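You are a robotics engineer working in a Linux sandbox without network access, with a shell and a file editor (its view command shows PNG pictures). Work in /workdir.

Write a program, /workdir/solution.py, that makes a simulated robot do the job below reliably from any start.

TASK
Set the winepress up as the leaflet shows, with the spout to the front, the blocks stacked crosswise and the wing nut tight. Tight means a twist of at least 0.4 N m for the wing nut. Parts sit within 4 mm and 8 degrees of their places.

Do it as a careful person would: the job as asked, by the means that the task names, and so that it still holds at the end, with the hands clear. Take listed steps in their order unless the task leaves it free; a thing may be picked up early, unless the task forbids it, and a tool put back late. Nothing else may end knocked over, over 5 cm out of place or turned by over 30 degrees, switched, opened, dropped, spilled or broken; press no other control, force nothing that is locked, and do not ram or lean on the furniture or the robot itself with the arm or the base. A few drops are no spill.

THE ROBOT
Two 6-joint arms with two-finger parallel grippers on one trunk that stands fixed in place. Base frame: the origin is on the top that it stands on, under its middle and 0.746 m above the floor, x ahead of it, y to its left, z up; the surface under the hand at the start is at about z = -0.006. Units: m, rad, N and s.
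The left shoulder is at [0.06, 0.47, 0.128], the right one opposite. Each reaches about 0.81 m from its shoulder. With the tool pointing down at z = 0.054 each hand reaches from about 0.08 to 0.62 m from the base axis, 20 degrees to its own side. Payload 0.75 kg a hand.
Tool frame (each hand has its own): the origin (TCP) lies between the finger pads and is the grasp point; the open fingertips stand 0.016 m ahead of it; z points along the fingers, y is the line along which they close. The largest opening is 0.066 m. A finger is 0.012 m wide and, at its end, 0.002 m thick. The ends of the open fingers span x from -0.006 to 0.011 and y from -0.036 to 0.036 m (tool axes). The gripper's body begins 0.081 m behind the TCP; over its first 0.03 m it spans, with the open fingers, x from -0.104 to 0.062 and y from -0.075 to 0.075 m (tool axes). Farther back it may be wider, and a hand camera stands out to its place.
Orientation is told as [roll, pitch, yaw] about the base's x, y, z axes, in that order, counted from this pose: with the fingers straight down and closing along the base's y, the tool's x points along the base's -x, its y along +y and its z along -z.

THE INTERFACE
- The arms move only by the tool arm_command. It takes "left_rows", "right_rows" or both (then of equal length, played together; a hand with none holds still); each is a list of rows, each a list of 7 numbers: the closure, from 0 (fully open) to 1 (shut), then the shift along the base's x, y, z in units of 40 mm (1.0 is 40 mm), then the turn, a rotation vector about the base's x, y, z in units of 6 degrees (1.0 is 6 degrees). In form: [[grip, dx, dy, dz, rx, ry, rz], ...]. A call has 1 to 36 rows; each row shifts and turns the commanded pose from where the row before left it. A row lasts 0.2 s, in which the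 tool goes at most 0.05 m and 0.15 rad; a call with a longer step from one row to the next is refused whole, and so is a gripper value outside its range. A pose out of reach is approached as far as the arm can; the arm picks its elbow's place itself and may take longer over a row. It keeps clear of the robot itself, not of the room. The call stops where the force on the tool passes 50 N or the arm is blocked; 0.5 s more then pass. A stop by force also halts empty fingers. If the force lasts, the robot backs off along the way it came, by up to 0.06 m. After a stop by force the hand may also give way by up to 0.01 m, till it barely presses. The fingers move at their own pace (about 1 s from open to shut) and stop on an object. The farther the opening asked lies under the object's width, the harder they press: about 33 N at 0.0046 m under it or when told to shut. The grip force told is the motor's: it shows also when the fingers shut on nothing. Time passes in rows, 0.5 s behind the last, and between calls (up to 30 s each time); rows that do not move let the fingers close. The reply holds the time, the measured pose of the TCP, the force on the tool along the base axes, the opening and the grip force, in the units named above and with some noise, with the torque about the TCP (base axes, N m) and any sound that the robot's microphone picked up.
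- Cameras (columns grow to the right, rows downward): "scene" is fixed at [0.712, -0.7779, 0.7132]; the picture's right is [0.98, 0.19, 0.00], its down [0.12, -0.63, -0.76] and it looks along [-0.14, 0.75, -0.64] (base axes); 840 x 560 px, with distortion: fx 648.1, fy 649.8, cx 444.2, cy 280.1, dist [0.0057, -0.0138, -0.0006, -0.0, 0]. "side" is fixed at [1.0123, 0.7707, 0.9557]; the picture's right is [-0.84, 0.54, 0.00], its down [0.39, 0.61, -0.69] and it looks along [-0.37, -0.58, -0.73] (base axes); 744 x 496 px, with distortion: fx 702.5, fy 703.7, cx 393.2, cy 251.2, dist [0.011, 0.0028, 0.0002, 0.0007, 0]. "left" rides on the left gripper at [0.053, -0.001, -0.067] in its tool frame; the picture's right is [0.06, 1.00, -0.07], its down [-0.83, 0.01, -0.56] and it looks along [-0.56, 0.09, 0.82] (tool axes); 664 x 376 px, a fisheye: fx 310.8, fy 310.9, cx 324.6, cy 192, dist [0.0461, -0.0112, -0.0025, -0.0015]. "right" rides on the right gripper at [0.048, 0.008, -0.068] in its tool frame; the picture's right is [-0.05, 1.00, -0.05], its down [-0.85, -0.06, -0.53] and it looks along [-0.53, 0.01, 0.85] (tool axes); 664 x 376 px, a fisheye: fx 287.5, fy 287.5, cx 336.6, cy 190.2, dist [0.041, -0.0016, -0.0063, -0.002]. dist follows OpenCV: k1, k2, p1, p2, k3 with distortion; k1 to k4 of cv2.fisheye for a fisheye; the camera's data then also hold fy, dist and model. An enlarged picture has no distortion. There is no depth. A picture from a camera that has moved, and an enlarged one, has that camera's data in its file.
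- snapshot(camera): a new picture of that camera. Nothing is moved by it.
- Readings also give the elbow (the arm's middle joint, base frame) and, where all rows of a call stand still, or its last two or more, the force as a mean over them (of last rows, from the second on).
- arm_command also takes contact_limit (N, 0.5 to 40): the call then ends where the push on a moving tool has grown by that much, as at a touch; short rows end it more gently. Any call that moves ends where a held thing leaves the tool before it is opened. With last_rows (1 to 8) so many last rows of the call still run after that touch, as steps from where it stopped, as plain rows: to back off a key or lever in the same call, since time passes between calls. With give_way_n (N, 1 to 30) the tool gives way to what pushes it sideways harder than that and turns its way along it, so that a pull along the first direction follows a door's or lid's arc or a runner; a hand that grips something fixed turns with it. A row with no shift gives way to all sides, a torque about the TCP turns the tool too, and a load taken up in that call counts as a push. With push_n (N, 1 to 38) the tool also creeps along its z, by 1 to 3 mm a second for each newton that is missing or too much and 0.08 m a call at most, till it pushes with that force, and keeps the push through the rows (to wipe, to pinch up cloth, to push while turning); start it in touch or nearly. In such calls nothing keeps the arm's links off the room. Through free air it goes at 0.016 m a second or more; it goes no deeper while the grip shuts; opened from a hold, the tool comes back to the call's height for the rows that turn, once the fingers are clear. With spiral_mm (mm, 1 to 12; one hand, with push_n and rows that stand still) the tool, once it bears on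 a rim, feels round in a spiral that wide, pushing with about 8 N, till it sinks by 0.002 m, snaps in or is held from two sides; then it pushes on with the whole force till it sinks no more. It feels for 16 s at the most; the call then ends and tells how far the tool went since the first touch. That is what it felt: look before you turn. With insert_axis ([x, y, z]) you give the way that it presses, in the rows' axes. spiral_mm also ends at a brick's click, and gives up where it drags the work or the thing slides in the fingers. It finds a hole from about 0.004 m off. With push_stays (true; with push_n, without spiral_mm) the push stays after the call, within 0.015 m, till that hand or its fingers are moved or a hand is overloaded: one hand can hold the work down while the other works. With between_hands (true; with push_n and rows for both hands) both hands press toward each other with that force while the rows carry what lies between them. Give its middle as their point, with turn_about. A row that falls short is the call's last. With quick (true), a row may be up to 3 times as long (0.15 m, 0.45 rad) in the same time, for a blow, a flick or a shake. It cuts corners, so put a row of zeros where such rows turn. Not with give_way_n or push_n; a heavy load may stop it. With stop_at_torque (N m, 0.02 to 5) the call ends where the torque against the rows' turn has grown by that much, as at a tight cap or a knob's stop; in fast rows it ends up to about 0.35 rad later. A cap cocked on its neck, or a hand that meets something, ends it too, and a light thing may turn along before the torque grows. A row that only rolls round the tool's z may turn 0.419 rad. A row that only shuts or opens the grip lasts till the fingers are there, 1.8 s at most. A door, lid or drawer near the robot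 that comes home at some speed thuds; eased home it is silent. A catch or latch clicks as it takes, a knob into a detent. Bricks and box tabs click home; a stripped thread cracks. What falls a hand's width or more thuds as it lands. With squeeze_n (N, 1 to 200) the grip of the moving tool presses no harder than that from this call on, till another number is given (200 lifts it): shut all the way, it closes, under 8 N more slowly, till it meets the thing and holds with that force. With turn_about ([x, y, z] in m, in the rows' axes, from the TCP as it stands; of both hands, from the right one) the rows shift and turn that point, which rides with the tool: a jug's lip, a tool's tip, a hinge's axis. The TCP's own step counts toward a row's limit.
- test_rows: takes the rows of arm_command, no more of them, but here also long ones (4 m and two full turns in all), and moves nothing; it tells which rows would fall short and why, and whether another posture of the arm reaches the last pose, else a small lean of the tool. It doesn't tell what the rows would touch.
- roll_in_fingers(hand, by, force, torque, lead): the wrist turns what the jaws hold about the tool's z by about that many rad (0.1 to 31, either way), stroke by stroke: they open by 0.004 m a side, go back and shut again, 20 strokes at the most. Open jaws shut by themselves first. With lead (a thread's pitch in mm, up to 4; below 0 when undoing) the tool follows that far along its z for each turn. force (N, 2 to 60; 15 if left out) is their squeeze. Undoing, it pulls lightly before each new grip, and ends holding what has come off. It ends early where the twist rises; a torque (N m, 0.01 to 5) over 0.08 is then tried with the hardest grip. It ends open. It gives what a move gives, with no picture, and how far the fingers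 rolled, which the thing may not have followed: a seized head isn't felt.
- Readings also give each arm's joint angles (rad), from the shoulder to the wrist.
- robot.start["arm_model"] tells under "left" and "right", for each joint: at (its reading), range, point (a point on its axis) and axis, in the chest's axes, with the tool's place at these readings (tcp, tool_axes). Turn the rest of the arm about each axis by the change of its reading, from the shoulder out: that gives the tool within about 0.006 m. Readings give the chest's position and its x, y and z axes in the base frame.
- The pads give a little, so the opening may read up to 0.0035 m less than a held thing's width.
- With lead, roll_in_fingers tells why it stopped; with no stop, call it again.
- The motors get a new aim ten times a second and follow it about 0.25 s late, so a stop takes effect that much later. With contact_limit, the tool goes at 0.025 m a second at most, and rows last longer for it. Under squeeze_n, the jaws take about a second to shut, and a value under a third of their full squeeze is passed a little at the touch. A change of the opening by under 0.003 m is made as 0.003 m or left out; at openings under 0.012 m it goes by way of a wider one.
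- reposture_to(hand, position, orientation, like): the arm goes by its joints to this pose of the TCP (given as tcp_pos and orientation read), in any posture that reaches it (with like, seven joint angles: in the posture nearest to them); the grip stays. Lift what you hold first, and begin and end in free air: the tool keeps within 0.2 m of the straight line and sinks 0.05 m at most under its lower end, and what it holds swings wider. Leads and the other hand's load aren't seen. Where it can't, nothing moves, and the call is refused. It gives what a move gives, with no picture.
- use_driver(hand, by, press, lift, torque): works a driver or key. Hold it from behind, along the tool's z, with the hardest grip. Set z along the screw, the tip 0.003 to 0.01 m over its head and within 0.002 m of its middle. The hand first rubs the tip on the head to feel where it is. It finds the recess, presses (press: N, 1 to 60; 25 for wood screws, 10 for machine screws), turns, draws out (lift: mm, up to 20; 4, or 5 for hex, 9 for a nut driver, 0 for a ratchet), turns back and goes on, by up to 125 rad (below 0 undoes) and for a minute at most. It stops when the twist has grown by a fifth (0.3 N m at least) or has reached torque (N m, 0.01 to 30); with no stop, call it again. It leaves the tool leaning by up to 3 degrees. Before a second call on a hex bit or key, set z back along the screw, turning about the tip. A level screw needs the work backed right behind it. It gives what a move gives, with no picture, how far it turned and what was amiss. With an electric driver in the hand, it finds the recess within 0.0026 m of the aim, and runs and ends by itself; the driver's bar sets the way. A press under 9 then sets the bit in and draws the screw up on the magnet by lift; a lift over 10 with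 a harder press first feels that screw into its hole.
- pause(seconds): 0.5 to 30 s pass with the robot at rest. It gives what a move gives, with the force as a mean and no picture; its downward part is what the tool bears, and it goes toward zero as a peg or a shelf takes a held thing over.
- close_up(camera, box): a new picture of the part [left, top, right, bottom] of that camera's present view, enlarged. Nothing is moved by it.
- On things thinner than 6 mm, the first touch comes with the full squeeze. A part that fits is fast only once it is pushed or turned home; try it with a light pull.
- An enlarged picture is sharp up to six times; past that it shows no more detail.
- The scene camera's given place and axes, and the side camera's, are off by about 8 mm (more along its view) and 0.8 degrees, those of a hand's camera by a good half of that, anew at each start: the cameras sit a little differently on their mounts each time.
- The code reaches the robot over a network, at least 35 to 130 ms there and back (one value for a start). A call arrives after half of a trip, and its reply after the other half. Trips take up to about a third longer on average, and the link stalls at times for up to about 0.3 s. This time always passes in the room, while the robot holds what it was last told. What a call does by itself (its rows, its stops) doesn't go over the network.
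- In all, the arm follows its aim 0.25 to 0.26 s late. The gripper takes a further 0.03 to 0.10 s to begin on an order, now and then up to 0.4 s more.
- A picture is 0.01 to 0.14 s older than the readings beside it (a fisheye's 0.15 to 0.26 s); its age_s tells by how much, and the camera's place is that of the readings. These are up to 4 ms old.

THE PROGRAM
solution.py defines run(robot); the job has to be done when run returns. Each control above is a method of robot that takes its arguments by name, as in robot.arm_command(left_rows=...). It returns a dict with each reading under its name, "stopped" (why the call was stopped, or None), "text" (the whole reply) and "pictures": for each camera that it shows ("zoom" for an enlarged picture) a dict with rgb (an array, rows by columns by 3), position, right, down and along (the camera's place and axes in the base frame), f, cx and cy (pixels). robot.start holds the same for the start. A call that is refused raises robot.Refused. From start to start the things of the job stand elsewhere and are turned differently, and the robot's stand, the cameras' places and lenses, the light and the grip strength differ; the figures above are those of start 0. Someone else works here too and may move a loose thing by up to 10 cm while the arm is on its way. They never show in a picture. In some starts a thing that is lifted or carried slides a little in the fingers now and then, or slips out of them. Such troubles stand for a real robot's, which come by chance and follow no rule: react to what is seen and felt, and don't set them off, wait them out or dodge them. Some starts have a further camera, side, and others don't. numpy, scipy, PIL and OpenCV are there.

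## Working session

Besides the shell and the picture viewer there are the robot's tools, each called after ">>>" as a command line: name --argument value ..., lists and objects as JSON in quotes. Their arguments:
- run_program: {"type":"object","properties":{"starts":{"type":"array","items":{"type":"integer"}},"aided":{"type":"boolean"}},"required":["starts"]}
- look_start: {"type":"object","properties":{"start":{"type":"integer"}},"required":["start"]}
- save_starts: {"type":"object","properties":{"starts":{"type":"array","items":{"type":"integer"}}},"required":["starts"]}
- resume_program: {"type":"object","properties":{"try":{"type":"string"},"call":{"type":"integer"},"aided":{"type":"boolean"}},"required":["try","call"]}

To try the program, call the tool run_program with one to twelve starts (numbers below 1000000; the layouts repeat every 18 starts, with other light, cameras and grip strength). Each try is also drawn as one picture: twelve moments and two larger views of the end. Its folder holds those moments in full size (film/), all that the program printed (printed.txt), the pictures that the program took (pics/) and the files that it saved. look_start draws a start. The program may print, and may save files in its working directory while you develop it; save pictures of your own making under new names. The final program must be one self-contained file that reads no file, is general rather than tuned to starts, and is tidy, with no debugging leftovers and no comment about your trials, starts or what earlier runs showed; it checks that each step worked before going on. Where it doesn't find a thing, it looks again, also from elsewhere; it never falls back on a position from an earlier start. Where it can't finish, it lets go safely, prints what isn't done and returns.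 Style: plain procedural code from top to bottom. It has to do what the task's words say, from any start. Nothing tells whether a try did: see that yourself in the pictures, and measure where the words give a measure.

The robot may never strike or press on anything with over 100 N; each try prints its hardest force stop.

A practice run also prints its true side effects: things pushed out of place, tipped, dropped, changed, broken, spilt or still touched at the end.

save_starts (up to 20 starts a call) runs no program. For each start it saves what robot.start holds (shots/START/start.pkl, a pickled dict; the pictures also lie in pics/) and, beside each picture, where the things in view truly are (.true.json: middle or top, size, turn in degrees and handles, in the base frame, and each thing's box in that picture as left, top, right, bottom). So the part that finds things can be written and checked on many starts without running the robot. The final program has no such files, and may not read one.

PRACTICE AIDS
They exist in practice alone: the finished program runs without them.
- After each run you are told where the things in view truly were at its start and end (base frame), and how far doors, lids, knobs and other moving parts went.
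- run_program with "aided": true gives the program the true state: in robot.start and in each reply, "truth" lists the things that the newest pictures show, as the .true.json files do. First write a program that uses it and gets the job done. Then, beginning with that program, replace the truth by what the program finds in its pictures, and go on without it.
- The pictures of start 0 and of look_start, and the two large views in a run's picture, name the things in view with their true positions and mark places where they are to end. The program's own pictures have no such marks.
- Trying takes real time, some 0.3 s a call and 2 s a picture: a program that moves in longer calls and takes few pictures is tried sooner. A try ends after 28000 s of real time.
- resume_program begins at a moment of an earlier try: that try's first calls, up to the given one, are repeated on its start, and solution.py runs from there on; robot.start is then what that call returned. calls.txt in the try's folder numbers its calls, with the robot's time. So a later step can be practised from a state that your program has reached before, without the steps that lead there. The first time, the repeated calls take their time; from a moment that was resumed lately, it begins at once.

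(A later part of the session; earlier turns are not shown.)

View /workdir/tmp/a.png

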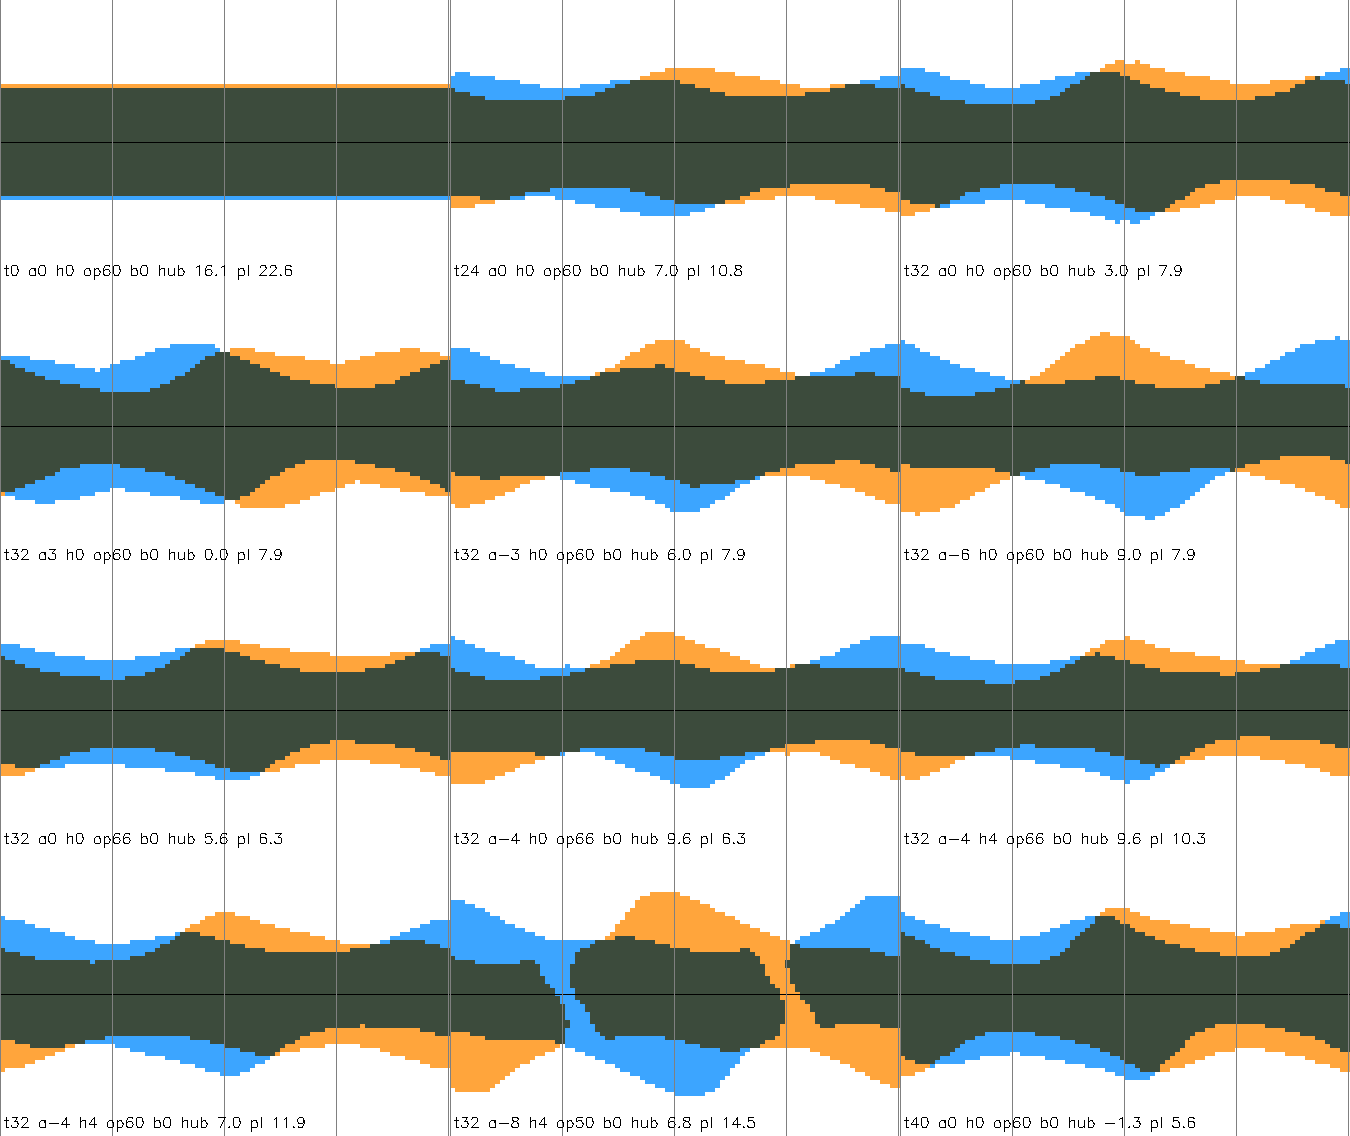

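```bash
cd /workdir && export OMP_NUM_THREADS=1 OPENBLAS_NUM_THREADS=1 && cat > tmp/t47.py <<'EOF'
# free strokes: believed hub clearance against the torque read
src=open('/workdir/tmp/fork.py').read().split("if __name__")[0]; exec(src)
np.set_printoptions(precision=1,suppress=True,linewidth=200)
ALL=[]
for d in sorted(sum([glob.glob(f'runs/{a}*') for a in sys.argv[1:]],[])):
    L=[l for l in open(d+'/log.txt').read().split('\n') if 'WIND' in l]
    if not L: continue
    D=drives(d[5:]); cs=[int(l.split()[0][1:]) for l in L]; A=[]
    for c0,c1,l in zip(cs,cs[1:],L[1:]):
        tq=list(map(int,l.split(' gap ')[0].split()[4:]))
        if tq[-1] or float(l.split(' gap ')[1].split()[0])<0.1: continue
        restore(d[5:],c0); h=l.split()[3]; s=scale(); op=reading(h,'finger_gap')*1e3
        S=[x for x in D if c0<x['c']<=c1][:-2][-(len(tq)-1):]
        B=inverse(frame(place('nut')[:3,3])@about(Z,bearing(h,place('nut')[:3,3])))
        for x,t in zip(S,tq):
            T=B@tool(h,x['q']); T[:3,3]*=1e3; W=apply(T,np.vstack([fing(1,op)[0],fing(-1,op)[0]])); r=norm(W[:,:2])
            A.append([np.maximum(r-14.7*s,W[:,2]-22.2*s).min(),t,x['q'][5]/DEG,*apply(T,2*X)])
    A=np.array(A); ALL.append(A); m=A[:,1]>19
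    print(d[5:].ljust(14),'op %.0f'%op,'hub min %.1f'%A[:,0].min(),'centre',A[:,3:].mean(0),A[:,3:].std(0),'false at (hub,roll)',*[f'({a[0]:.1f},{a[2]:.0f})' for a in A[m][:9]])
A=np.vstack(ALL)
for lo,hi in zip([-9,0,2,4,6,8,10,12],[0,2,4,6,8,10,12,30]): m=(A[:,0]>lo)&(A[:,0]<=hi); print(lo,hi,m.sum(),A[m,1].mean().round(1),(A[m,1]>19).sum())
EOF
python3 tmp/t47.py 038 039 043 046 047
```

```text
038_start61    op 60 hub min 6.7 centre [-0.2 -0.2 24.2] [0.8 0.9 1.7] false at (hub,roll)
038_start63    op 60 hub min 6.1 centre [-0.1 -0.8 24.5] [0.7 1.1 1.9] false at (hub,roll) (7.2,121)
038_start66    op 60 hub min 1.3 centre [-0.1 -0.7 23.9] [0.6 1.2 2.2] false at (hub,roll) (2.8,123) (2.7,116)
038_start67    op 60 hub min 5.5 centre [-0.2 -0.1 24. ] [0.7 0.8 1.7] false at (hub,roll)
038_start69    op 59 hub min 6.3 centre [-0.2 -0.4 23.9] [0.6 0.7 1.3] false at (hub,roll)
038_start70    op 60 hub min 8.6 centre [-0.3 -0.4 23.6] [0.6 0.7 1.6] false at (hub,roll)
039_start60    op 60 hub min 5.2 centre [-0.1 -0.4 24.8] [0.7 0.8 1.9] false at (hub,roll)
039_start62    op 60 hub min 4.7 centre [-0.1 -0.5 24.7] [0.8 1.1 2.1] false at (hub,roll) (9.1,119)
039_start64    op 60 hub min 5.2 centre [-0.1 -0.6 24.7] [0.6 1.2 1.9] false at (hub,roll) (10.8,123)
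039_start65    op 60 hub min 6.3 centre [-0.2 -0.1 24.7] [0.6 0.7 1.9] false at (hub,roll)
039_start68    op 60 hub min 5.9 centre [-0.2 -0.4 23.7] [0.8 1.  2.2] false at (hub,roll)
039_start71    op 60 hub min 3.8 centre [-0.1 -0.3 24.7] [0.8 1.  2.5] false at (hub,roll) (4.6,116)
043_start72    op 60 hub min 3.0 centre [-0.2 -0.5 23.3] [0.6 1.  2.2] false at (hub,roll)
043_start73    op 60 hub min 1.8 centre [-0.1 -0.2 23.6] [0.6 0.9 1.8] false at (hub,roll)
043_start90    op 60 hub min 1.3 centre [-0.1 -0.7 23.2] [0.6 1.2 2.4] false at (hub,roll)
046_start1803  op 60 hub min 3.1 centre [-0.2 -0.3 25.2] [0.7 0.8 1.9] false at (hub,roll)
046_start1804  op 60 hub min 5.5 centre [-0.2 -0.5 25.1] [0.8 1.  2.3] false at (hub,roll) (10.1,116)
046_start1805  op 60 hub min 1.4 centre [-0.1 -0.5 24.5] [0.7 0.9 2.4] false at (hub,roll)
046_start1819  op 60 hub min 1.5 centre [ 0.1 -0.8 23.5] [0.8 1.4 2.4] false at (hub,roll) (7.7,122) (11.2,-21) (5.6,113) (15.9,2) (7.9,130) (7.0,132) (15.5,-8) (6.8,131) (8.4,138)
046_start1848  op 60 hub min 1.1 centre [-0.2 -0.5 23.9] [0.6 0.9 2.2] false at (hub,roll)
046_start1923  op 60 hub min 5.6 centre [-0.2 -0.5 24.4] [0.6 0.7 1.7] false at (hub,roll)
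047_start1804  op 60 hub min 6.0 centre [-0.2 -0.6 24.5] [0.7 0.9 2.4] false at (hub,roll)
047_start1819  op 60 hub min -2.4 centre [ 0.3 -0.  23.5] [1.  2.  2.2] false at (hub,roll) (7.0,136) (10.8,-25) (7.1,134) (12.0,-40) (11.6,148) (10.6,131) (11.5,-33) (12.3,-26) (5.8,133)
047_start1848  op 60 hub min 1.0 centre [-0.3 -0.5 23.6] [0.6 1.  2.3] false at (hub,roll)
047_start65    op 60 hub min 6.5 centre [-0.2 -0.2 25.1] [0.6 0.7 2.2] false at (hub,roll)
047_start68    op 60 hub min 4.1 centre [-0.2 -0.3 24.2] [0.7 1.2 2.1] false at (hub,roll)
047_start73    op 60 hub min 1.6 centre [-0.1 -0.3 23.5] [0.8 0.8 2. ] false at (hub,roll)
-9 0 1 10.0 0
0 2 53 1.6 0
2 4 283 2.1 3
4 6 284 1.4 5
6 8 621 1.4 9
8 10 628 0.7 4
10 12 652 0.9 9
12 30 1067 1.6 8
```

```bash
cd /workdir && export OMP_NUM_THREADS=1 OPENBLAS_NUM_THREADS=1 && cat > tmp/t48.py <<'EOF'
exec(open('/workdir/dev/off.py').read())
import re
np.set_printoptions(precision=2,suppress=True,linewidth=200)
N=[]
for d in sorted(sum([glob.glob(f'runs/{a}*') for a in sys.argv[1:]],[])):
    L=[l for l in open(d+'/log.txt').read().split('\n') if 'WIND' in l]
    if not L: continue
    D=drives(d[5:]); cs=[int(l.split()[0][1:]) for l in L]; k=0
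    for c0,c1,l0,l in zip(cs,cs[1:],L,L[1:]):
        tq=list(map(int,l.split(' gap ')[0].split()[4:]))
        if tq[-1] or float(l.split(' gap ')[1].split()[0])<0.1: continue
        restore(d[5:],c0); h=l.split()[3]; s=scale()
        S=[x for x in D if c0<x['c']<=c1][:-2][-(len(tq)-1):]
        B=inverse(frame(place('nut')[:3,3])@about(Z,bearing(h,place('nut')[:3,3])))
        def st(l):
            m=re.search(r'\(\[(-?[\d.]+), (-?[\d.]+)\], (-?[\d.]+)',l); y=float(m[3])*DEG
            return np.array([float(m[1])+.0175*np.sin(y),float(m[2])-.0175*np.cos(y),0]),y/DEG
        for x,t in zip(S,tq):
            row=np.r_[x['q'][5]/DEG,x['tau'],(apply(B@tool(h,x['q']),.002*X)-[0,0,.025*s])*1e3]
            if 110<row[0]<140 and t<8: N.append(row)
        if t>22 and k<6:
            k+=1
            try: (a,ya),(b,yb)=st(l0),st(l); mv=(B[:3,:3]@(b-a)*1e3)[:2].round(),yb-ya
            except Exception: mv=''
            print(d[5:].replace('start','').ljust(9),'%4.0f'%row[0],row[1:7],row[7:].round(1),*mv)
print('normal',np.mean(N,0),np.std(N,0))
EOF
python3 tmp/t48.py 038 039 043 046 047
```

```text
038_63     121 [1.33 7.09 2.99 0.5  0.44 0.37] [-1.  -4.   3.8] [1. 1.] 0.0
038_66     123 [1.26 3.92 1.99 0.54 0.72 0.43] [ 0.4 -2.6  0.6] [0. 0.] 0.0
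038_66     116 [1.28 3.84 1.67 0.34 0.76 0.32] [ 0.4 -2.2 -0.3] [0. 0.] 0.0
039_62     119 [1.03 7.38 4.05 0.77 0.5  0.42] [-2.1 -1.6  4. ] [0. 1.] -1.0
039_64     123 [-0.1   5.14  3.38  0.44  0.32  0.32] [0.6 5.4 3.8] [ 3. 10.] -7.0
039_71     116 [0.79 3.71 3.41 0.54 0.   0.32] [ 0.4 -3.1  2.9] [0. 0.] 0.0
046_1804   116 [-1.17  3.34  3.02  0.6  -0.11  0.34] [0.8 5.1 3.8] [4. 7.] -5.0
046_1819   122 [ 0.19 -2.91  1.53  0.53 -0.23  0.37] [-0.6  2.5  1.1] [2. 5.] -4.0
046_1819   113 [ 0.2  -2.41  0.44  0.4   0.05  0.32] [-0.8  1.   0.3] [1. 3.] -2.0
046_1819   130 [ 0.1   1.91 -1.    0.35 -0.2   0.31] [-0.6  0.3 -0.6] [1. 2.] -1.0
046_1819   132 [ 0.28 -5.73  0.36  0.55 -0.35  0.4 ] [ 2.2  0.7 -5.2] [1. 1.] 0.0
046_1819    -8 [-0.47  3.86  2.27  0.45 -0.55  0.34] [1.3 2.1 2.5] [0. 0.] 0.0
046_1819   131 [ 0.15 -4.49  0.09  0.6  -0.22  0.4 ] [ 1.2 -0.  -3.8] [0. 1.] -1.0
047_1819   136 [ 0.36 -3.97 -1.13  0.67  0.55  0.45] [ 0.4 -1.5 -4.1] [0. 0.] 0.0
047_1819   -25 [ 0.    1.56 -2.31  0.41 -0.21  0.31] [ 0.4 -0.7 -1.3] [0. 0.] 0.0
047_1819   134 [ 0.34 -2.01  1.75  0.86 -0.18  0.55] [-0.1 -0.8  3.9] [3. 7.] -5.0
047_1819   -40 [ 0.57  3.55 -1.23  0.49  0.46  0.32] [ 2.   5.  -0.9] [-0.  1.] 0.0
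047_1819   -33 [ 0.12 -2.72  1.16  0.96 -0.42  0.66] [2.1 2.8 1.1] [1. 1.] -1.0
047_1819   133 [ 0.63 -4.17  1.    0.6  -0.25  0.44] [ 0.5 -1.4 -3.9] [0. 1.] -1.0
normal [124.78   0.51  -2.89  -0.36   0.06  -0.06   0.09  -0.24  -0.24  -1.19] [8.57 0.28 2.22 1.12 0.08 0.3  0.03 0.62 0.99 1.48]
```

```bash
cd /workdir && export OMP_NUM_THREADS=1 OPENBLAS_NUM_THREADS=1 && cat > dev/e15.py <<'EOF'
# free strokes with the fork shifted (outward, left, up, opening)
CONFIGS=eval(open('/workdir/tmp/configs.txt').read()) if False else CONFIGS_HERE
_over=over_nut; OFF=[np.zeros(3)]
def over_nut(hand,*a):
    return frame(about(Z,bearing(hand,place('nut')[:3,3]))[:3,:3]@OFF[0])@_over(hand,*a)
def probe(hand,last=175):
    first=(bearing(hand,place("nut")[:3,3])-heading(place("nut"))-25*DEG-20*DEG)%np.pi-100*DEG
    drive(hand,route(hand,[read_joints(hand),joints_for(hand,over_nut(hand,first,0,OVER_WINGS))],0.03))
    settle(hand,over_nut(hand,first,0,0.04),0.003,0.005); settle(hand,over_nut(hand,first),0.0015)
    rolls=np.arange(163*DEG,first+PLAY-7*DEG,-12*DEG)[::-1]; o=[]; y0=None
    for roll,pose in zip(rolls,[over_nut(hand,r) for r in rolls]):
        glide(hand,pose,0.05); t=(motor_torques(hand)-torque_bounds(hand,read_joints(hand))[1])[5]; dz=difference(tool(hand),pose)[2]*1e3
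        state['robot'].snapshot(camera=hand); y=tyaw('wing nut')
        lead=wrapped(bearing(hand,place('nut')[:3,3])+90*DEG-roll-y[0][1]*DEG,np.pi)/DEG if y else np.nan
        if y: state['belief']['nut']=nudged(place('nut'),wrapped(y[0][1]*DEG-heading(place('nut')),np.pi)*np.array([0,0,PITCH,0,0,1]))
        o.append('%.0f:%.0f/%.0f'%(roll/DEG,lead,t*100)+('^%.0f'%dz if t>.14 else ''))
        if t>.22: break
    glide(hand,over_nut(hand,roll-PLAY)); glide(hand,over_nut(hand,roll-PLAY,0,OVER_WINGS)); sees_nut(hand,other(hand),'scene')
    log('PROBE',*o,'gap %.1f'%(nut_gap()*1e3),_st()); return t>.22
def _run(robot):
    begin(robot); hand=min(HANDS,key=lambda hand:reach_to(hand,0))
    stand_by(other(hand),[over_nut(hand,0)]); open_to(hand,FORK); travel(hand,over_nut(hand,0,0,OVER_WINGS)); find_again('stand',hand)
    check_turn("nut", views_of("nut", hand, other(hand), "scene")); jam=True
    for a,b,h,op in CONFIGS:
        if nut_gap()<.0006: break
        if jam: OFF[0]=np.zeros(3); wind(hand,True)
        OFF[0]=np.array([a,b,h])/1e3; open_to(hand,op/1e3); log('PROBE config',a,b,h,op); jam=probe(hand)
EOF
mk() { (echo "CONFIGS_HERE=$1"; cat dev/e15.py) > tmp/e15x.py; python3 dev/resume.py $2 step_tighten tmp/e15x.py; }; declare -f mk > tmp/mk.sh
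mk "[(0,0,0,60),(0,4,0,60),(0,0,-5,60),(-4,0,0,66),(3,3,0,66),(0,0,5,60),(0,-3,0,60),(0,0,0,66),(-3,4,0,66),(0,4,-4,66),(0,4,4,66)]" 047_start1819
```

```text
resume at call 782
```

>>> resume_program --try "047_start1819" --call 782 --aided true

```text
start 1819: the program ran to its end; ended at 2193 s after 808 calls; force stops 0; side effects: none; picture: runs/048_start1819/film.png
truly, at the start (base frame, m): winepress stand middle [0.458, 0.004, 0.111], turned 95.0 degrees; juice pan middle [0.473, -0.166, 0.023], turned -61.0 degrees; pulp basket middle [0.432, 0.199, 0.046], turned -62.0 degrees; half moon board middle [0.449, -0.406, 0.019], turned -4.0 degrees; half moon board middle [0.533, -0.329, 0.024], turned 44.0 degrees; press block middle [0.576, 0.19, 0.02], turned -166.0 degrees; press block middle [0.548, 0.223, 0.02], turned 14.0 degrees; press block middle [0.538, 0.297, 0.02], turned 13.0 degrees; press block middle [0.555, 0.365, 0.02], turned 23.0 degrees; pressure plate middle [0.379, 0.353, 0.021], turned 72.0 degrees; wing nut middle [0.6, -0.121, 0.026], turned 135.0 degrees; winepress leaflet middle [0.21, -0.077, 0.132], turned 98.0 degrees; winepress work board middle [0.505, 0.026, 0.005], turned 93.0 degrees
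truly, at the end (base frame, m): winepress stand middle [0.467, 0.026, 0.111], turned 82.0 degrees; juice pan middle [0.497, 0.022, 0.055], turned 81.0 degrees; pulp basket middle [0.486, 0.023, 0.081], turned -99.0 degrees; half moon board middle [0.489, 0.046, 0.114], turned 82.0 degrees; half moon board middle [0.482, 0.0, 0.114], turned -99.0 degrees; press block middle [0.467, 0.028, 0.137], turned 82.0 degrees; press block middle [0.508, 0.024, 0.137], turned -98.0 degrees; press block middle [0.489, 0.045, 0.156], turned -8.0 degrees; press block middle [0.485, 0.005, 0.156], turned -8.0 degrees; pressure plate middle [0.486, 0.024, 0.176], turned -30.0 degrees; wing nut middle [0.485, 0.024, 0.205], turned -123.0 degrees; winepress work board middle [0.506, 0.026, 0.005], turned 93.0 degrees; winepress leaflet middle [0.21, -0.077, 0.132], turned 98.0 degrees
```

```bash
cd /workdir; grep -E "PROBE|WIND|FAIL" runs/048_start1819/log.txt | sed 's/pa(.*//' | cut -d' ' -f3- | cut -c1-260
```

```text
WIND left -1 -8 -8 -5 -2 1 -5 -4 -2 0 -1 1 gap 9.5 yaw -25 [(0.212, 155.0, 0)] [([0.447, 0.014], 95.0, 0)] 
PROBE config 0 0 0 60
PROBE 43:28/-6 55:27/8 67:27/2 79:27/-1 91:27/-0 103:29/-0 115:29/1 127:31/18^-3 139:33/14^-1 151:36/33^-1 gap 9.0 [([0.448, 0.014], 95.0, 0)]
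WIND left -0 3 -5 2 -6 -1 -6 -0 -9 -0 -16 1 gap 8.7 yaw 157 [(0.212, -23.0, 0)] [([0.448, 0.014], 95.0, 0)] 
PROBE config 0 4 0 60
PROBE 31:38/-2 43:36/-0 55:36/1 67:34/-5 79:34/-1 91:34/9 103:33/-3 115:33/-4 127:31/13 139:32/29^-3 gap 8.2 [([0.449, 0.015], 94.0, 0)]
WIND left 8 8 -3 1 3 -3 -9 12 8 7 0 1 gap 8.0 yaw -7 [(0.211, 174.0, 0)] [([0.449, 0.015], 94.0, 0)] 
PROBE config 0 0 -5 60
PROBE 19:36/-6 31:32/7 43:28/9 55:27/6 67:31/2 79:26/5 91:25/-3 103:29/0 115:30/3 127:30/15^1 139:33/19^3 151:35/37^2 gap 7.3 [([0.449, 0.015], 94.0, 0)]
WIND left -0 -1 2 -3 0 -6 -3 1 1 -3 -4 1 gap 7.1 yaw 154 [(0.21, -25.0, 0)] [([0.449, 0.015], 94.0, 0)] 
PROBE config -4 0 0 66
PROBE 43:25/-1 55:21/9 67:20/1 79:20/0 91:21/7 103:20/17^-0 115:21/24^-1 gap 6.8 [([0.452, 0.017], 92.0, 0)]
WIND left -8 3 -2 -10 -7 -2 -2 -5 -5 4 -6 1 gap 6.7 yaw 47 [(0.21, -133.0, 0)] [([0.452, 0.017], 92.0, 0)] 
PROBE config 3 3 0 66
PROBE -29:33/-1 -17:32/5 -5:33/-1 7:36/2 19:32/7 31:28/10 43:27/2 55:29/3 67:34/3 79:30/4 91:29/-3 103:33/4 115:35/2 127:34/1 139:28/18^-3 151:29/42^-1 gap 5.9 [([0.454, 0.019], 90.0, 0)]
WIND left -3 -6 5 -2 -7 -0 1 2 -1 -4 5 1 gap 5.6 yaw 167 [(0.209, -13.0, 0)] [([0.454, 0.019], 90.0, 0)] 
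PROBE config 0 0 5 60
PROBE 31:29/-7 43:27/2 55:27/-2 67:25/7 79:25/0 91:24/12 103:31/1 115:33/14^-2 127:32/22^-2 gap 5.1 [([0.456, 0.02], 89.0, 0)]
WIND left 15 -9 -6 -2 -2 -4 -2 -1 -4 1 2 1 gap 4.9 yaw 5 [(0.208, -174.0, 0)] [([0.456, 0.02], 89.0, 0)] 
PROBE config 0 -3 0 60
PROBE 7:33/-5 19:30/6 31:29/1 43:27/11 55:25/4 67:24/5 79:23/-0 91:23/10 103:25/8 115:26/25^0 gap 4.5 [([0.456, 0.02], 89.0, 0)]
WIND left 21 -3 4 3 -4 -4 -11 -4 -4 -1 -8 1 gap 4.1 yaw -153 [(0.207, 27.0, 0)] [([0.456, 0.02], 89.0, 0)] 
PROBE config 0 0 0 66
PROBE -17:32/-1 -5:30/8 7:30/6 19:27/6 31:25/7 43:24/8 55:24/6 67:28/6 79:25/2 91:24/-2 103:23/9 115:27/10 127:27/7 139:28/32^-3 gap 3.4 [([0.457, 0.02], 89.0, 0)]
WIND left 16 -7 -4 -2 5 1 -2 -2 -7 10 0 1 gap 3.3 yaw -2 [(0.206, 178.0, 0)] [([0.457, 0.02], 89.0, 0)] 
PROBE config -3 4 0 66
PROBE 19:38/-9 31:36/4 43:34/-4 55:31/4 67:29/2 79:27/-7 91:25/7 103:19/9 115:18/34^-1 gap 2.9 [([0.462, 0.024], 85.0, 0)]
WIND left -8 -2 -4 -0 -3 -6 -6 -5 2 -2 -10 1 gap 2.7 yaw -131 [(0.206, 49.0, 0)] [([0.462, 0.024], 85.0, 0)] 
PROBE config 0 4 -4 66
PROBE -41:35/-6 -29:29/46^1 gap 2.7 [([0.462, 0.024], 85.0, 0)]
WIND left -2 -5 -1 -5 -7 -6 -3 -0 -9 -7 3 1 gap 2.4 yaw 168 [(0.206, -12.0, 0)] [([0.462, 0.024], 85.0, 0)] 
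PROBE config 0 4 4 66
PROBE 31:32/-7 43:33/4 55:32/-1 67:29/-2 79:30/2 91:33/4 103:32/4 115:32/-9 127:27/13 139:27/36^-3 gap 1.9 [([0.467, 0.026], 82.0, 0)]
```

```bash
cd /workdir && export OMP_NUM_THREADS=1 OPENBLAS_NUM_THREADS=1 && cat > tmp/e23.py <<'EOF'
exec(open('/workdir/dev/ed.py').read())
sub('''FORK, OVER_WINGS, PLAY = 0.06, 0.06, 27 * DEG
SEATED, TIGHT = 0.2, 0.4
''','''THREAD = np.array([0, 0, PITCH, 0, 0, 1])
FORK, OVER_WINGS, PLAY = 0.06, 0.06, 20 * DEG
TIGHT = 0.4
''')
sub('''def points_nut():
''','''def crank(hand, stance, angles):
    """Sets the shut fingertips down beside a wing, leads them through these azimuths and takes them away."""
    open_to(hand, 0)
    glide(hand, cranking(stance, angles, 0.028)[0])
    settle(hand, cranking(stance, angles)[0], 0.004, 0.003)
    drive(hand, joints_for(hand, cranking(stance, np.r_[angles[1:], angles[-2:-6:-1]])))
    back_off(hand)


def points_nut():
''')
sub('''    open_to(hand, 0)
    glide(hand, cranking(stance, angles, 0.028)[0])
    settle(hand, cranking(stance, angles)[0], 0.004, 0.003)
    drive(hand, joints_for(hand, cranking(stance, np.r_[angles[1:], angles[-2:-6:-1]])))
    back_off(hand)
    open_to(hand, FULL_OPENING)
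''','''    crank(hand, stance, angles)
    open_to(hand, FULL_OPENING)
''')
redef('nut_gap','')
redef('wind','''def nut_gap():
    """How far the nut is seen to be over the plate."""
    return difference(place("nut"), place("plate"))[2] - 0.023 * scale()


def spin(hand):
    """Pushes one wing of the free nut away from the arm, by half a turn at most and not quite down to the plate."""
    far = bearing(hand, place("nut")[:3, 3])
    wing = (heading(place("nut")) - far - 25 * DEG) % np.pi + 25 * DEG
    turning = min(wing, (nut_gap() - 0.0004) / PITCH)
    angles = far + wing + np.linspace(42 * DEG, 17 * DEG - turning, int(turning / (8 * DEG)) + 5)
    stances = [(far, tilt * DEG, 8 * DEG) for tilt in range(20, 60, 2)]
    costs = [strain(joints_for(hand, cranking(stance, angles, 0.01)), 0.7).max() + 100 * stance[1] for stance in stances]
    crank(hand, stances[np.argmin(costs)], angles)
    state["belief"]["nut"] = nudged(place("nut"), -turning * THREAD)
    if not sees_nut(hand, other(hand), "scene"):
        raise Trouble("the nut has not turned with the fingers")


def wind(hand):
    """Turns the nut through one stroke, with the open fingers against both wings. Gives the torques felt.

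    The whole hand swings round the spindle, so that the fingers do not slide on the wings. That ends well past the
    torque asked, or where the whole press turns.
    """
    swings = np.arange(-25, 26, 5) * DEG
    roll = (bearing(hand, place("nut")[:3, 3]) - heading(place("nut"))) % np.pi - 100 * DEG
    drive(hand, route(hand, [read_joints(hand), joints_for(hand, over_nut(hand, roll - PLAY, swings[0], OVER_WINGS))], 0.03))
    settle(hand, over_nut(hand, roll - PLAY, swings[0], 0.04), 0.003, 0.005)
    settle(hand, over_nut(hand, roll - PLAY, swings[0]), 0.0015)
    before, torques = place("stand"), []
    for swing, pose in zip(swings, [over_nut(hand, roll, swing) for swing in swings]):
        glide(hand, pose, 0.05)
        state["belief"]["nut"] = nudged(place("nut"), -5 * DEG * (len(torques) > 1) * THREAD)
        torques.append((motor_torques(hand) - torque_bounds(hand, read_joints(hand))[1])[5])
        astray = norm(difference(tool(hand), over_nut(hand, roll, swing))[:3]) > 0.009 or max(torques) > TIGHT / 3 and not sees_nut(hand, "scene")
        if astray or torques[-1] > 1.8 * TIGHT or abs(difference(place("stand"), before)[5]) > 7 * DEG:
            break
    glide(hand, over_nut(hand, roll - PLAY, swing))
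    glide(hand, over_nut(hand, roll - PLAY, swing, OVER_WINGS))
    if not sees_nut(hand, other(hand), "scene"):
        raise Trouble("the nut has not turned with the fingers")
    return torques[1:]
''')
redef('tighten','''def tighten():
    """Winds the nut down to the plate and on. Gives the torque that it took there, as felt in at least two steps."""
    hand = min(HANDS, key=lambda hand: reach_to(hand, 0))
    stand_by(other(hand), [over_nut(hand, 0)])
    open_to(hand, FORK)
    travel(hand, over_nut(hand, 0, 0, OVER_WINGS))
    find_again("stand", hand)
    check_turn("nut", views_of("nut", hand, other(hand), "scene"))
    for _ in range(20):
        if nut_gap() > 0.0007:
            spin(hand)
    open_to(hand, FORK)
    before, torques = place("stand"), [0.0, 0.0]
    for _ in range(14):
        torques += wind(hand)
        if sorted(torques)[-2] > 1.3 * TIGHT or abs(difference(place("stand"), before)[5]) > 18 * DEG:
            break
    if nut_gap() > 0.003:
        raise Trouble("the nut has not come down to the plate")
    return sorted(torques)[-2]
''')
EOF
python3 tmp/e23.py
python3 - <<'EOF'
s=open('/workdir/dev/hooks.py').read()
s=s.replace("wrap('wind',lambda r,h,s:log('WIND',h,' '.join('%.0f'%(x*100) for x in r),int(s),","for _n in ('wind','spin'): wrap(_n,lambda r,h:log('WIND',h,' '.join('%.0f'%(x*100) for x in r or [0]),int(r is not None),")
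open('/workdir/dev/hooks.py','w').write(s)
EOF
cat > dev/e16.py <<'EOF'
def _run(robot):
    begin(robot); t=attempt(tighten); attempt(withdraw); print(t,left_undone(t))
EOF
(python3 dev/fake.py 0 3 & python3 dev/fake.py 12 16; wait) 2>&1 | cut -c1-250; python3 dev/resume.py 047_start1819 step_tighten dev/e16.py
```

```text
12 stR52 paR45 baL52 moR45 >L52 moR45 >L45 blL45 blL45 >R45 blL52 blL45 <pl5> plL52 (inf) point nuR45 OK 246 moves 58s
0 stR52 paR45 baL45 moR52 moR52 blL37 (4.1) blL52 >R45 blL52 blL37 plL61 nuR45 OK 228 moves 104s
16 (12.7) blL52 <bl4> ~ (5.2) stR52 paR37 (4.9) baL52 (4.0) >R52 moR52 <nu5> (6.2) moR27 (6.2) ~ moR45 >L52 (7.3) blL30 (4.9) ~ blL52 blL45 >R45 blL61 blL52 >R45 plL61 nuR37 [Mishap: out of the right arm's reach.] [Mishap: out of the right arm's reac
3 stL52 paR37 baL45 moR30 moR45 (4.2) blL27 (4.0) ~ blL52 blL37 blL37 blL45 plL45 nuR45 OK 231 moves 58s
resume at call 782
```

```bash
cd /workdir && wc -l src/*.py && cat src/h_nut.py
```

```text
   152 src/a_geometry.py
   311 src/b_shapes.py
   261 src/c_vision.py
   247 src/e_motion.py
   198 src/f_plan.py
   175 src/g_search.py
   396 src/g_skills.py
   220 src/h_nut.py
   156 src/z_run.py
  2116 total
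# ---------------------------------------------------------------- sliding the stand

def slide_costs(shifts):
    """For each shift of the stand a cost that grows with its length, near other things and near the board's edge."""
    outline, tree = np.vstack([skin("stand")[:300], swept((0.085, 0.05), np.arange(0, 6.3, 0.15))]), obstacles("stand")
    free = np.min([tree.query(apply(frame(shifts * part) @ place("stand"), outline), distance_upper_bound=0.05)[0].min(1) for part in (0.5, 1)], 0)
    feet = apply(frame(shifts) @ place("stand"), swept((0.095 * scale(), 0), LEGS * DEG))
    return 0.3 * norm(shifts) + 0.015 * (norm(shifts) > 0.001) + 3 * np.maximum(0.03 - free, 0) + ~over_board(feet, 0.014).all(1)


def reach_to(hand, shifts):
    return norm((place("stand")[:3, 3] + shifts - SHOULDER[hand])[..., :2])


def sliding_grip(way):
    """The hand and the grip that best take the stand through these poses."""
    (level, costs), tree, found = grips("stand"), obstacles("stand"), [(12, None, None)]
    for hand in HANDS:
        tools = way[:, None] @ level
        total = costs + strain(joints_for(hand, np.concatenate([tools, backed_off(tools)]))).max(0)
        usable = np.flatnonzero(np.isfinite(total))
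        if len(usable):
            total[usable] += grip_crowding("stand", way[0], hand, tools[0, usable], 0, tree)
            found.append((total.min(), hand, level[total.argmin()]))
    return min(found, key=lambda choice: choice[0])[1:]


def slide_stand(shift):
    """Slides the bare stand by its spindle, and looks at it every few centimetres. The aim leads by what the drag holds back."""
    way = frame(np.linspace(0, 1, int(norm(shift) / 0.06) + 2)[:, None] * shift) @ place("stand")
    hand, grip = sliding_grip(way)
    if hand is None:
        raise Trouble("there is no free grip on the stand")
    stand_by(other(hand), [raised(pose @ grip, height) for pose in way for height in (0, 0.1)])
    grasp("stand", hand, grip)
    poses, lag = way[1:] @ inverse(way[0]) @ tool(hand), np.zeros(3)
    for pose in [*poses, poses[-1]]:
        before, aim = tool(hand), frame(lag) @ pose
        glide(hand, aim, 0.005)
        lag = (difference(aim, tool(hand)) * FLAT)[:3] / 2
        state["belief"]["stand"] = nudged(before, difference(tool(hand), before) * FLAT) @ inverse(before) @ place("stand")
        loosen(["stand"], 0.003 * SLID)
        loosen(known(("board", "stand", *PARTS)), 0.002 * FLAT)
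        if not sees("stand", hand, "scene"):
            raise Trouble("the stand did not come along")
    release(hand, "stand")
    loosen(["stand"], 0.002 * SLID)
    sees("stand", hand, other(hand), "scene")


def shut_in(name, shift):
    """Whether a block would be much harder to take once the stand is shifted and bears the pan and the basket."""
    poses, present = aside(name, place("stand")[:3, 3] + shift), saved()
    now = best_plan(name, inverse(place("stand")) @ poses)[0]
    state["belief"]["stand"] = frame(shift) @ place("stand")
    for part in known(("pan", "basket")):
        state["belief"][part] = on_stand(places(part)[0][0])
    later = best_plan(name, inverse(place("stand")) @ poses)[0]
    state.update(present)
    return later > now + 2


def slide_between_arms():
    """Slides the stand to where both arms reach over it, the one with the basket best. A block that it would shut in is moved first."""
    shifts = np.array([(x, y, 0) for x in range(-12, 13) for y in range(-12, 13) if np.hypot(x, y) < 12.5]) * 0.01
    near, far = [reach_to(hand, shifts) for hand in sorted(HANDS, key=lambda hand: norm(SHOULDER[hand] - middle_of("basket")))]
    shift = shifts[(2 * np.maximum(near - 0.58, 0) + np.maximum(far - 0.625, 0) + slide_costs(shifts)).argmin()]
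    for name in sorted(known(BLOCKS), key=lambda name: (not carrier(name), from_spindle(name)))[:2]:
        if carrier(name) or shut_in(name, shift):
            move_aside(name, place("stand")[:3, 3] + shift)
    if norm(shift) > 0.001:
        slide_stand(shift)


# ---------------------------------------------------------------- the nut

FINGERTIP = np.array([0.003, 0, 0.011])
PITCH = 0.0017 / (2 * np.pi)
THREAD = np.array([0, 0, PITCH, 0, 0, 1])
FORK, OVER_WINGS, PLAY = 0.06, 0.06, 20 * DEG
TIGHT = 0.4


def cranking(stance, angles, height=0.0):
    """Tool poses that put the shut fingertips on the circle of the nut's wings, at these azimuths.

    A stance is the azimuth that the fingers point to, their tilt, and how much more they tilt on the far side.
    """
    azimuth, tilt, more = stance
    tips = place("nut")[:3, 3] + swept((0.035 * scale(), 0.026 * scale() + height), angles)
    return frame(tips) @ pointing(azimuth, tilt + more * np.cos(angles - azimuth)) @ frame(-FINGERTIP)


def crank(hand, stance, angles):
    """Sets the shut fingertips down beside a wing, leads them through these azimuths and takes them away."""
    open_to(hand, 0)
    glide(hand, cranking(stance, angles, 0.028)[0])
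    settle(hand, cranking(stance, angles)[0], 0.004, 0.003)
    drive(hand, joints_for(hand, cranking(stance, np.r_[angles[1:], angles[-2:-6:-1]])))
    back_off(hand)


def points_nut():
    """Pushes the lying nut round until a wing points at the nearer shoulder. Tells whether there was a need and a way.

    A wing is pushed away where the arm reaches so far. Fingers that draw it near bear on its top, so that the nut
    pivots on its rim: it turns farther than they go, and may tip.
    """
    hand = min(HANDS, key=lambda hand: norm(place("nut")[:3, 3] - SHOULDER[hand]))
    far, tree, ways = bearing(hand, place("nut")[:3, 3]), obstacles("nut"), []
    off = wrapped(heading(place("nut")) - far, np.pi)
    for turning, drawn in product((off, off - np.sign(off) * np.pi), (False, True)):
        arc = np.linspace(abs(turning) + 42 * DEG, 17 * DEG + 0.4 * abs(turning) * drawn, int(abs(turning) / (8 * DEG)) + 5)
        angles = far + np.pi * drawn + np.sign(turning) * arc
        for tilt, more in np.array([(25, 0), (33, 0), (41, 0), (48, 0), (46, 6), (50, 6), (53, 6), (56, 7), (59, 7)]) * DEG:
            joints = joints_for(hand, cranking((far, tilt, more), angles))
            if np.isfinite(strain(joints, 0.5)).all():
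                cost = (strain(joints, 0.5) + 3 * crowding(hand, joints, 0, tree)).max() + (tilt + more) / (40 * DEG)
                ways += [(cost + abs(turning) * (1 + 3 * drawn), (far, tilt, more), angles)] if cost < 6 else []
    if abs(off) < 25 * DEG or not ways:
        return False
    _, stance, angles = min(ways, key=lambda way: way[0])
    stand_by(other(hand), cranking(stance, angles))
    open_to(hand, FULL_OPENING)
    travel(hand, backed_off(cranking(stance, angles)[0]))
    find_again("nut", hand)
    crank(hand, stance, angles)
    open_to(hand, FULL_OPENING)
    state["pushes"] += 1
    views = views_of("nut", hand, "scene")
    del state["belief"]["nut"]
    find_things(views[:1], views[1:])
    survey()
    return True


def over_nut(hand, roll, swing=0.0, back=0.0):
    """The tool astride the nut's hub, as upright as its reach allows.

    It is rolled clockwise about its own axis, swung clockwise about the spindle and drawn back by so much.
    """
    centre, tilts = place("nut")[:3, 3] + 0.025 * scale() * Z, np.arange(60) * DEG
    poses = frame(centre) @ pointing(bearing(hand, centre) - swing, tilts) @ frame(-back * Z)
    return poses[(strain(joints_for(hand, poses), 0.6) + 100 * tilts).argmin()] @ about(Z, roll) @ frame(-0.002 * X)


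def sees_nut(hand, *further):
    """Whether the nut has turned with the fingers. It also learns whether the press has."""
    loosen(["nut"], [0.0002, 0.0002, 0.0002, 0.004, 0.004, 0.1])
    loosen(stack(), [0.001, 0.001, 0, 0.002, 0.002, 0.03])
    return follow(["stand"], views_of("stand", hand, *further, radius=0.2)).get("nut", 0) >= GOOD_MATCH


def nut_gap():
    """How far the nut is seen to be over the plate."""
    return difference(place("nut"), place("plate"))[2] - 0.023 * scale()


def spin(hand):
    """Pushes one wing of the free nut away from the arm, by half a turn at most and not quite down to the plate."""
    far = bearing(hand, place("nut")[:3, 3])
    wing = (heading(place("nut")) - far - 25 * DEG) % np.pi + 25 * DEG
    turning = min(wing, (nut_gap() - 0.0004) / PITCH)
    angles = far + wing + np.linspace(42 * DEG, 17 * DEG - turning, int(turning / (8 * DEG)) + 5)
    stances = [(far, tilt * DEG, 8 * DEG) for tilt in range(20, 60, 2)]
    costs = [strain(joints_for(hand, cranking(stance, angles, 0.01)), 0.7).max() + 100 * stance[1] for stance in stances]
    crank(hand, stances[np.argmin(costs)], angles)
    state["belief"]["nut"] = nudged(place("nut"), -turning * THREAD)
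    if not sees_nut(hand, other(hand), "scene"):
        raise Trouble("the nut has not turned with the fingers")


def wind(hand):
    """Turns the nut through one stroke, with the open fingers against both wings. Gives the torques felt.

    The whole hand swings round the spindle, so that the fingers do not slide on the wings. That ends well past the
    torque asked, or where the whole press turns.
    """
    swings = np.arange(-25, 26, 5) * DEG
    roll = (bearing(hand, place("nut")[:3, 3]) - heading(place("nut"))) % np.pi - 100 * DEG
    drive(hand, route(hand, [read_joints(hand), joints_for(hand, over_nut(hand, roll - PLAY, swings[0], OVER_WINGS))], 0.03))
    settle(hand, over_nut(hand, roll - PLAY, swings[0], 0.04), 0.003, 0.005)
    settle(hand, over_nut(hand, roll - PLAY, swings[0]), 0.0015)
    before, torques = place("stand"), []
    for swing, pose in zip(swings, [over_nut(hand, roll, swing) for swing in swings]):
        glide(hand, pose, 0.05)
        state["belief"]["nut"] = nudged(place("nut"), -5 * DEG * (len(torques) > 1) * THREAD)
        torques.append((motor_torques(hand) - torque_bounds(hand, read_joints(hand))[1])[5])
        astray = norm(difference(tool(hand), over_nut(hand, roll, swing))[:3]) > 0.009 or max(torques) > TIGHT / 3 and not sees_nut(hand, "scene")
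        if astray or torques[-1] > 1.8 * TIGHT or abs(difference(place("stand"), before)[5]) > 7 * DEG:
            break
    glide(hand, over_nut(hand, roll - PLAY, swing))
    glide(hand, over_nut(hand, roll - PLAY, swing, OVER_WINGS))
    if not sees_nut(hand, other(hand), "scene"):
        raise Trouble("the nut has not turned with the fingers")
    return torques[1:]


def tighten():
    """Winds the nut down to the plate and on. Gives the torque that it took there, as felt in at least two steps."""
    hand = min(HANDS, key=lambda hand: reach_to(hand, 0))
    stand_by(other(hand), [over_nut(hand, 0)])
    open_to(hand, FORK)
    travel(hand, over_nut(hand, 0, 0, OVER_WINGS))
    find_again("stand", hand)
    check_turn("nut", views_of("nut", hand, other(hand), "scene"))
    for _ in range(20):
        if nut_gap() > 0.0007:
            spin(hand)
    open_to(hand, FORK)
    before, torques = place("stand"), [0.0, 0.0]
    for _ in range(14):
        torques += wind(hand)
        if sorted(torques)[-2] > 1.3 * TIGHT or abs(difference(place("stand"), before)[5]) > 18 * DEG:
            break
    if nut_gap() > 0.003:
        raise Trouble("the nut has not come down to the plate")
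    return sorted(torques)[-2]
```

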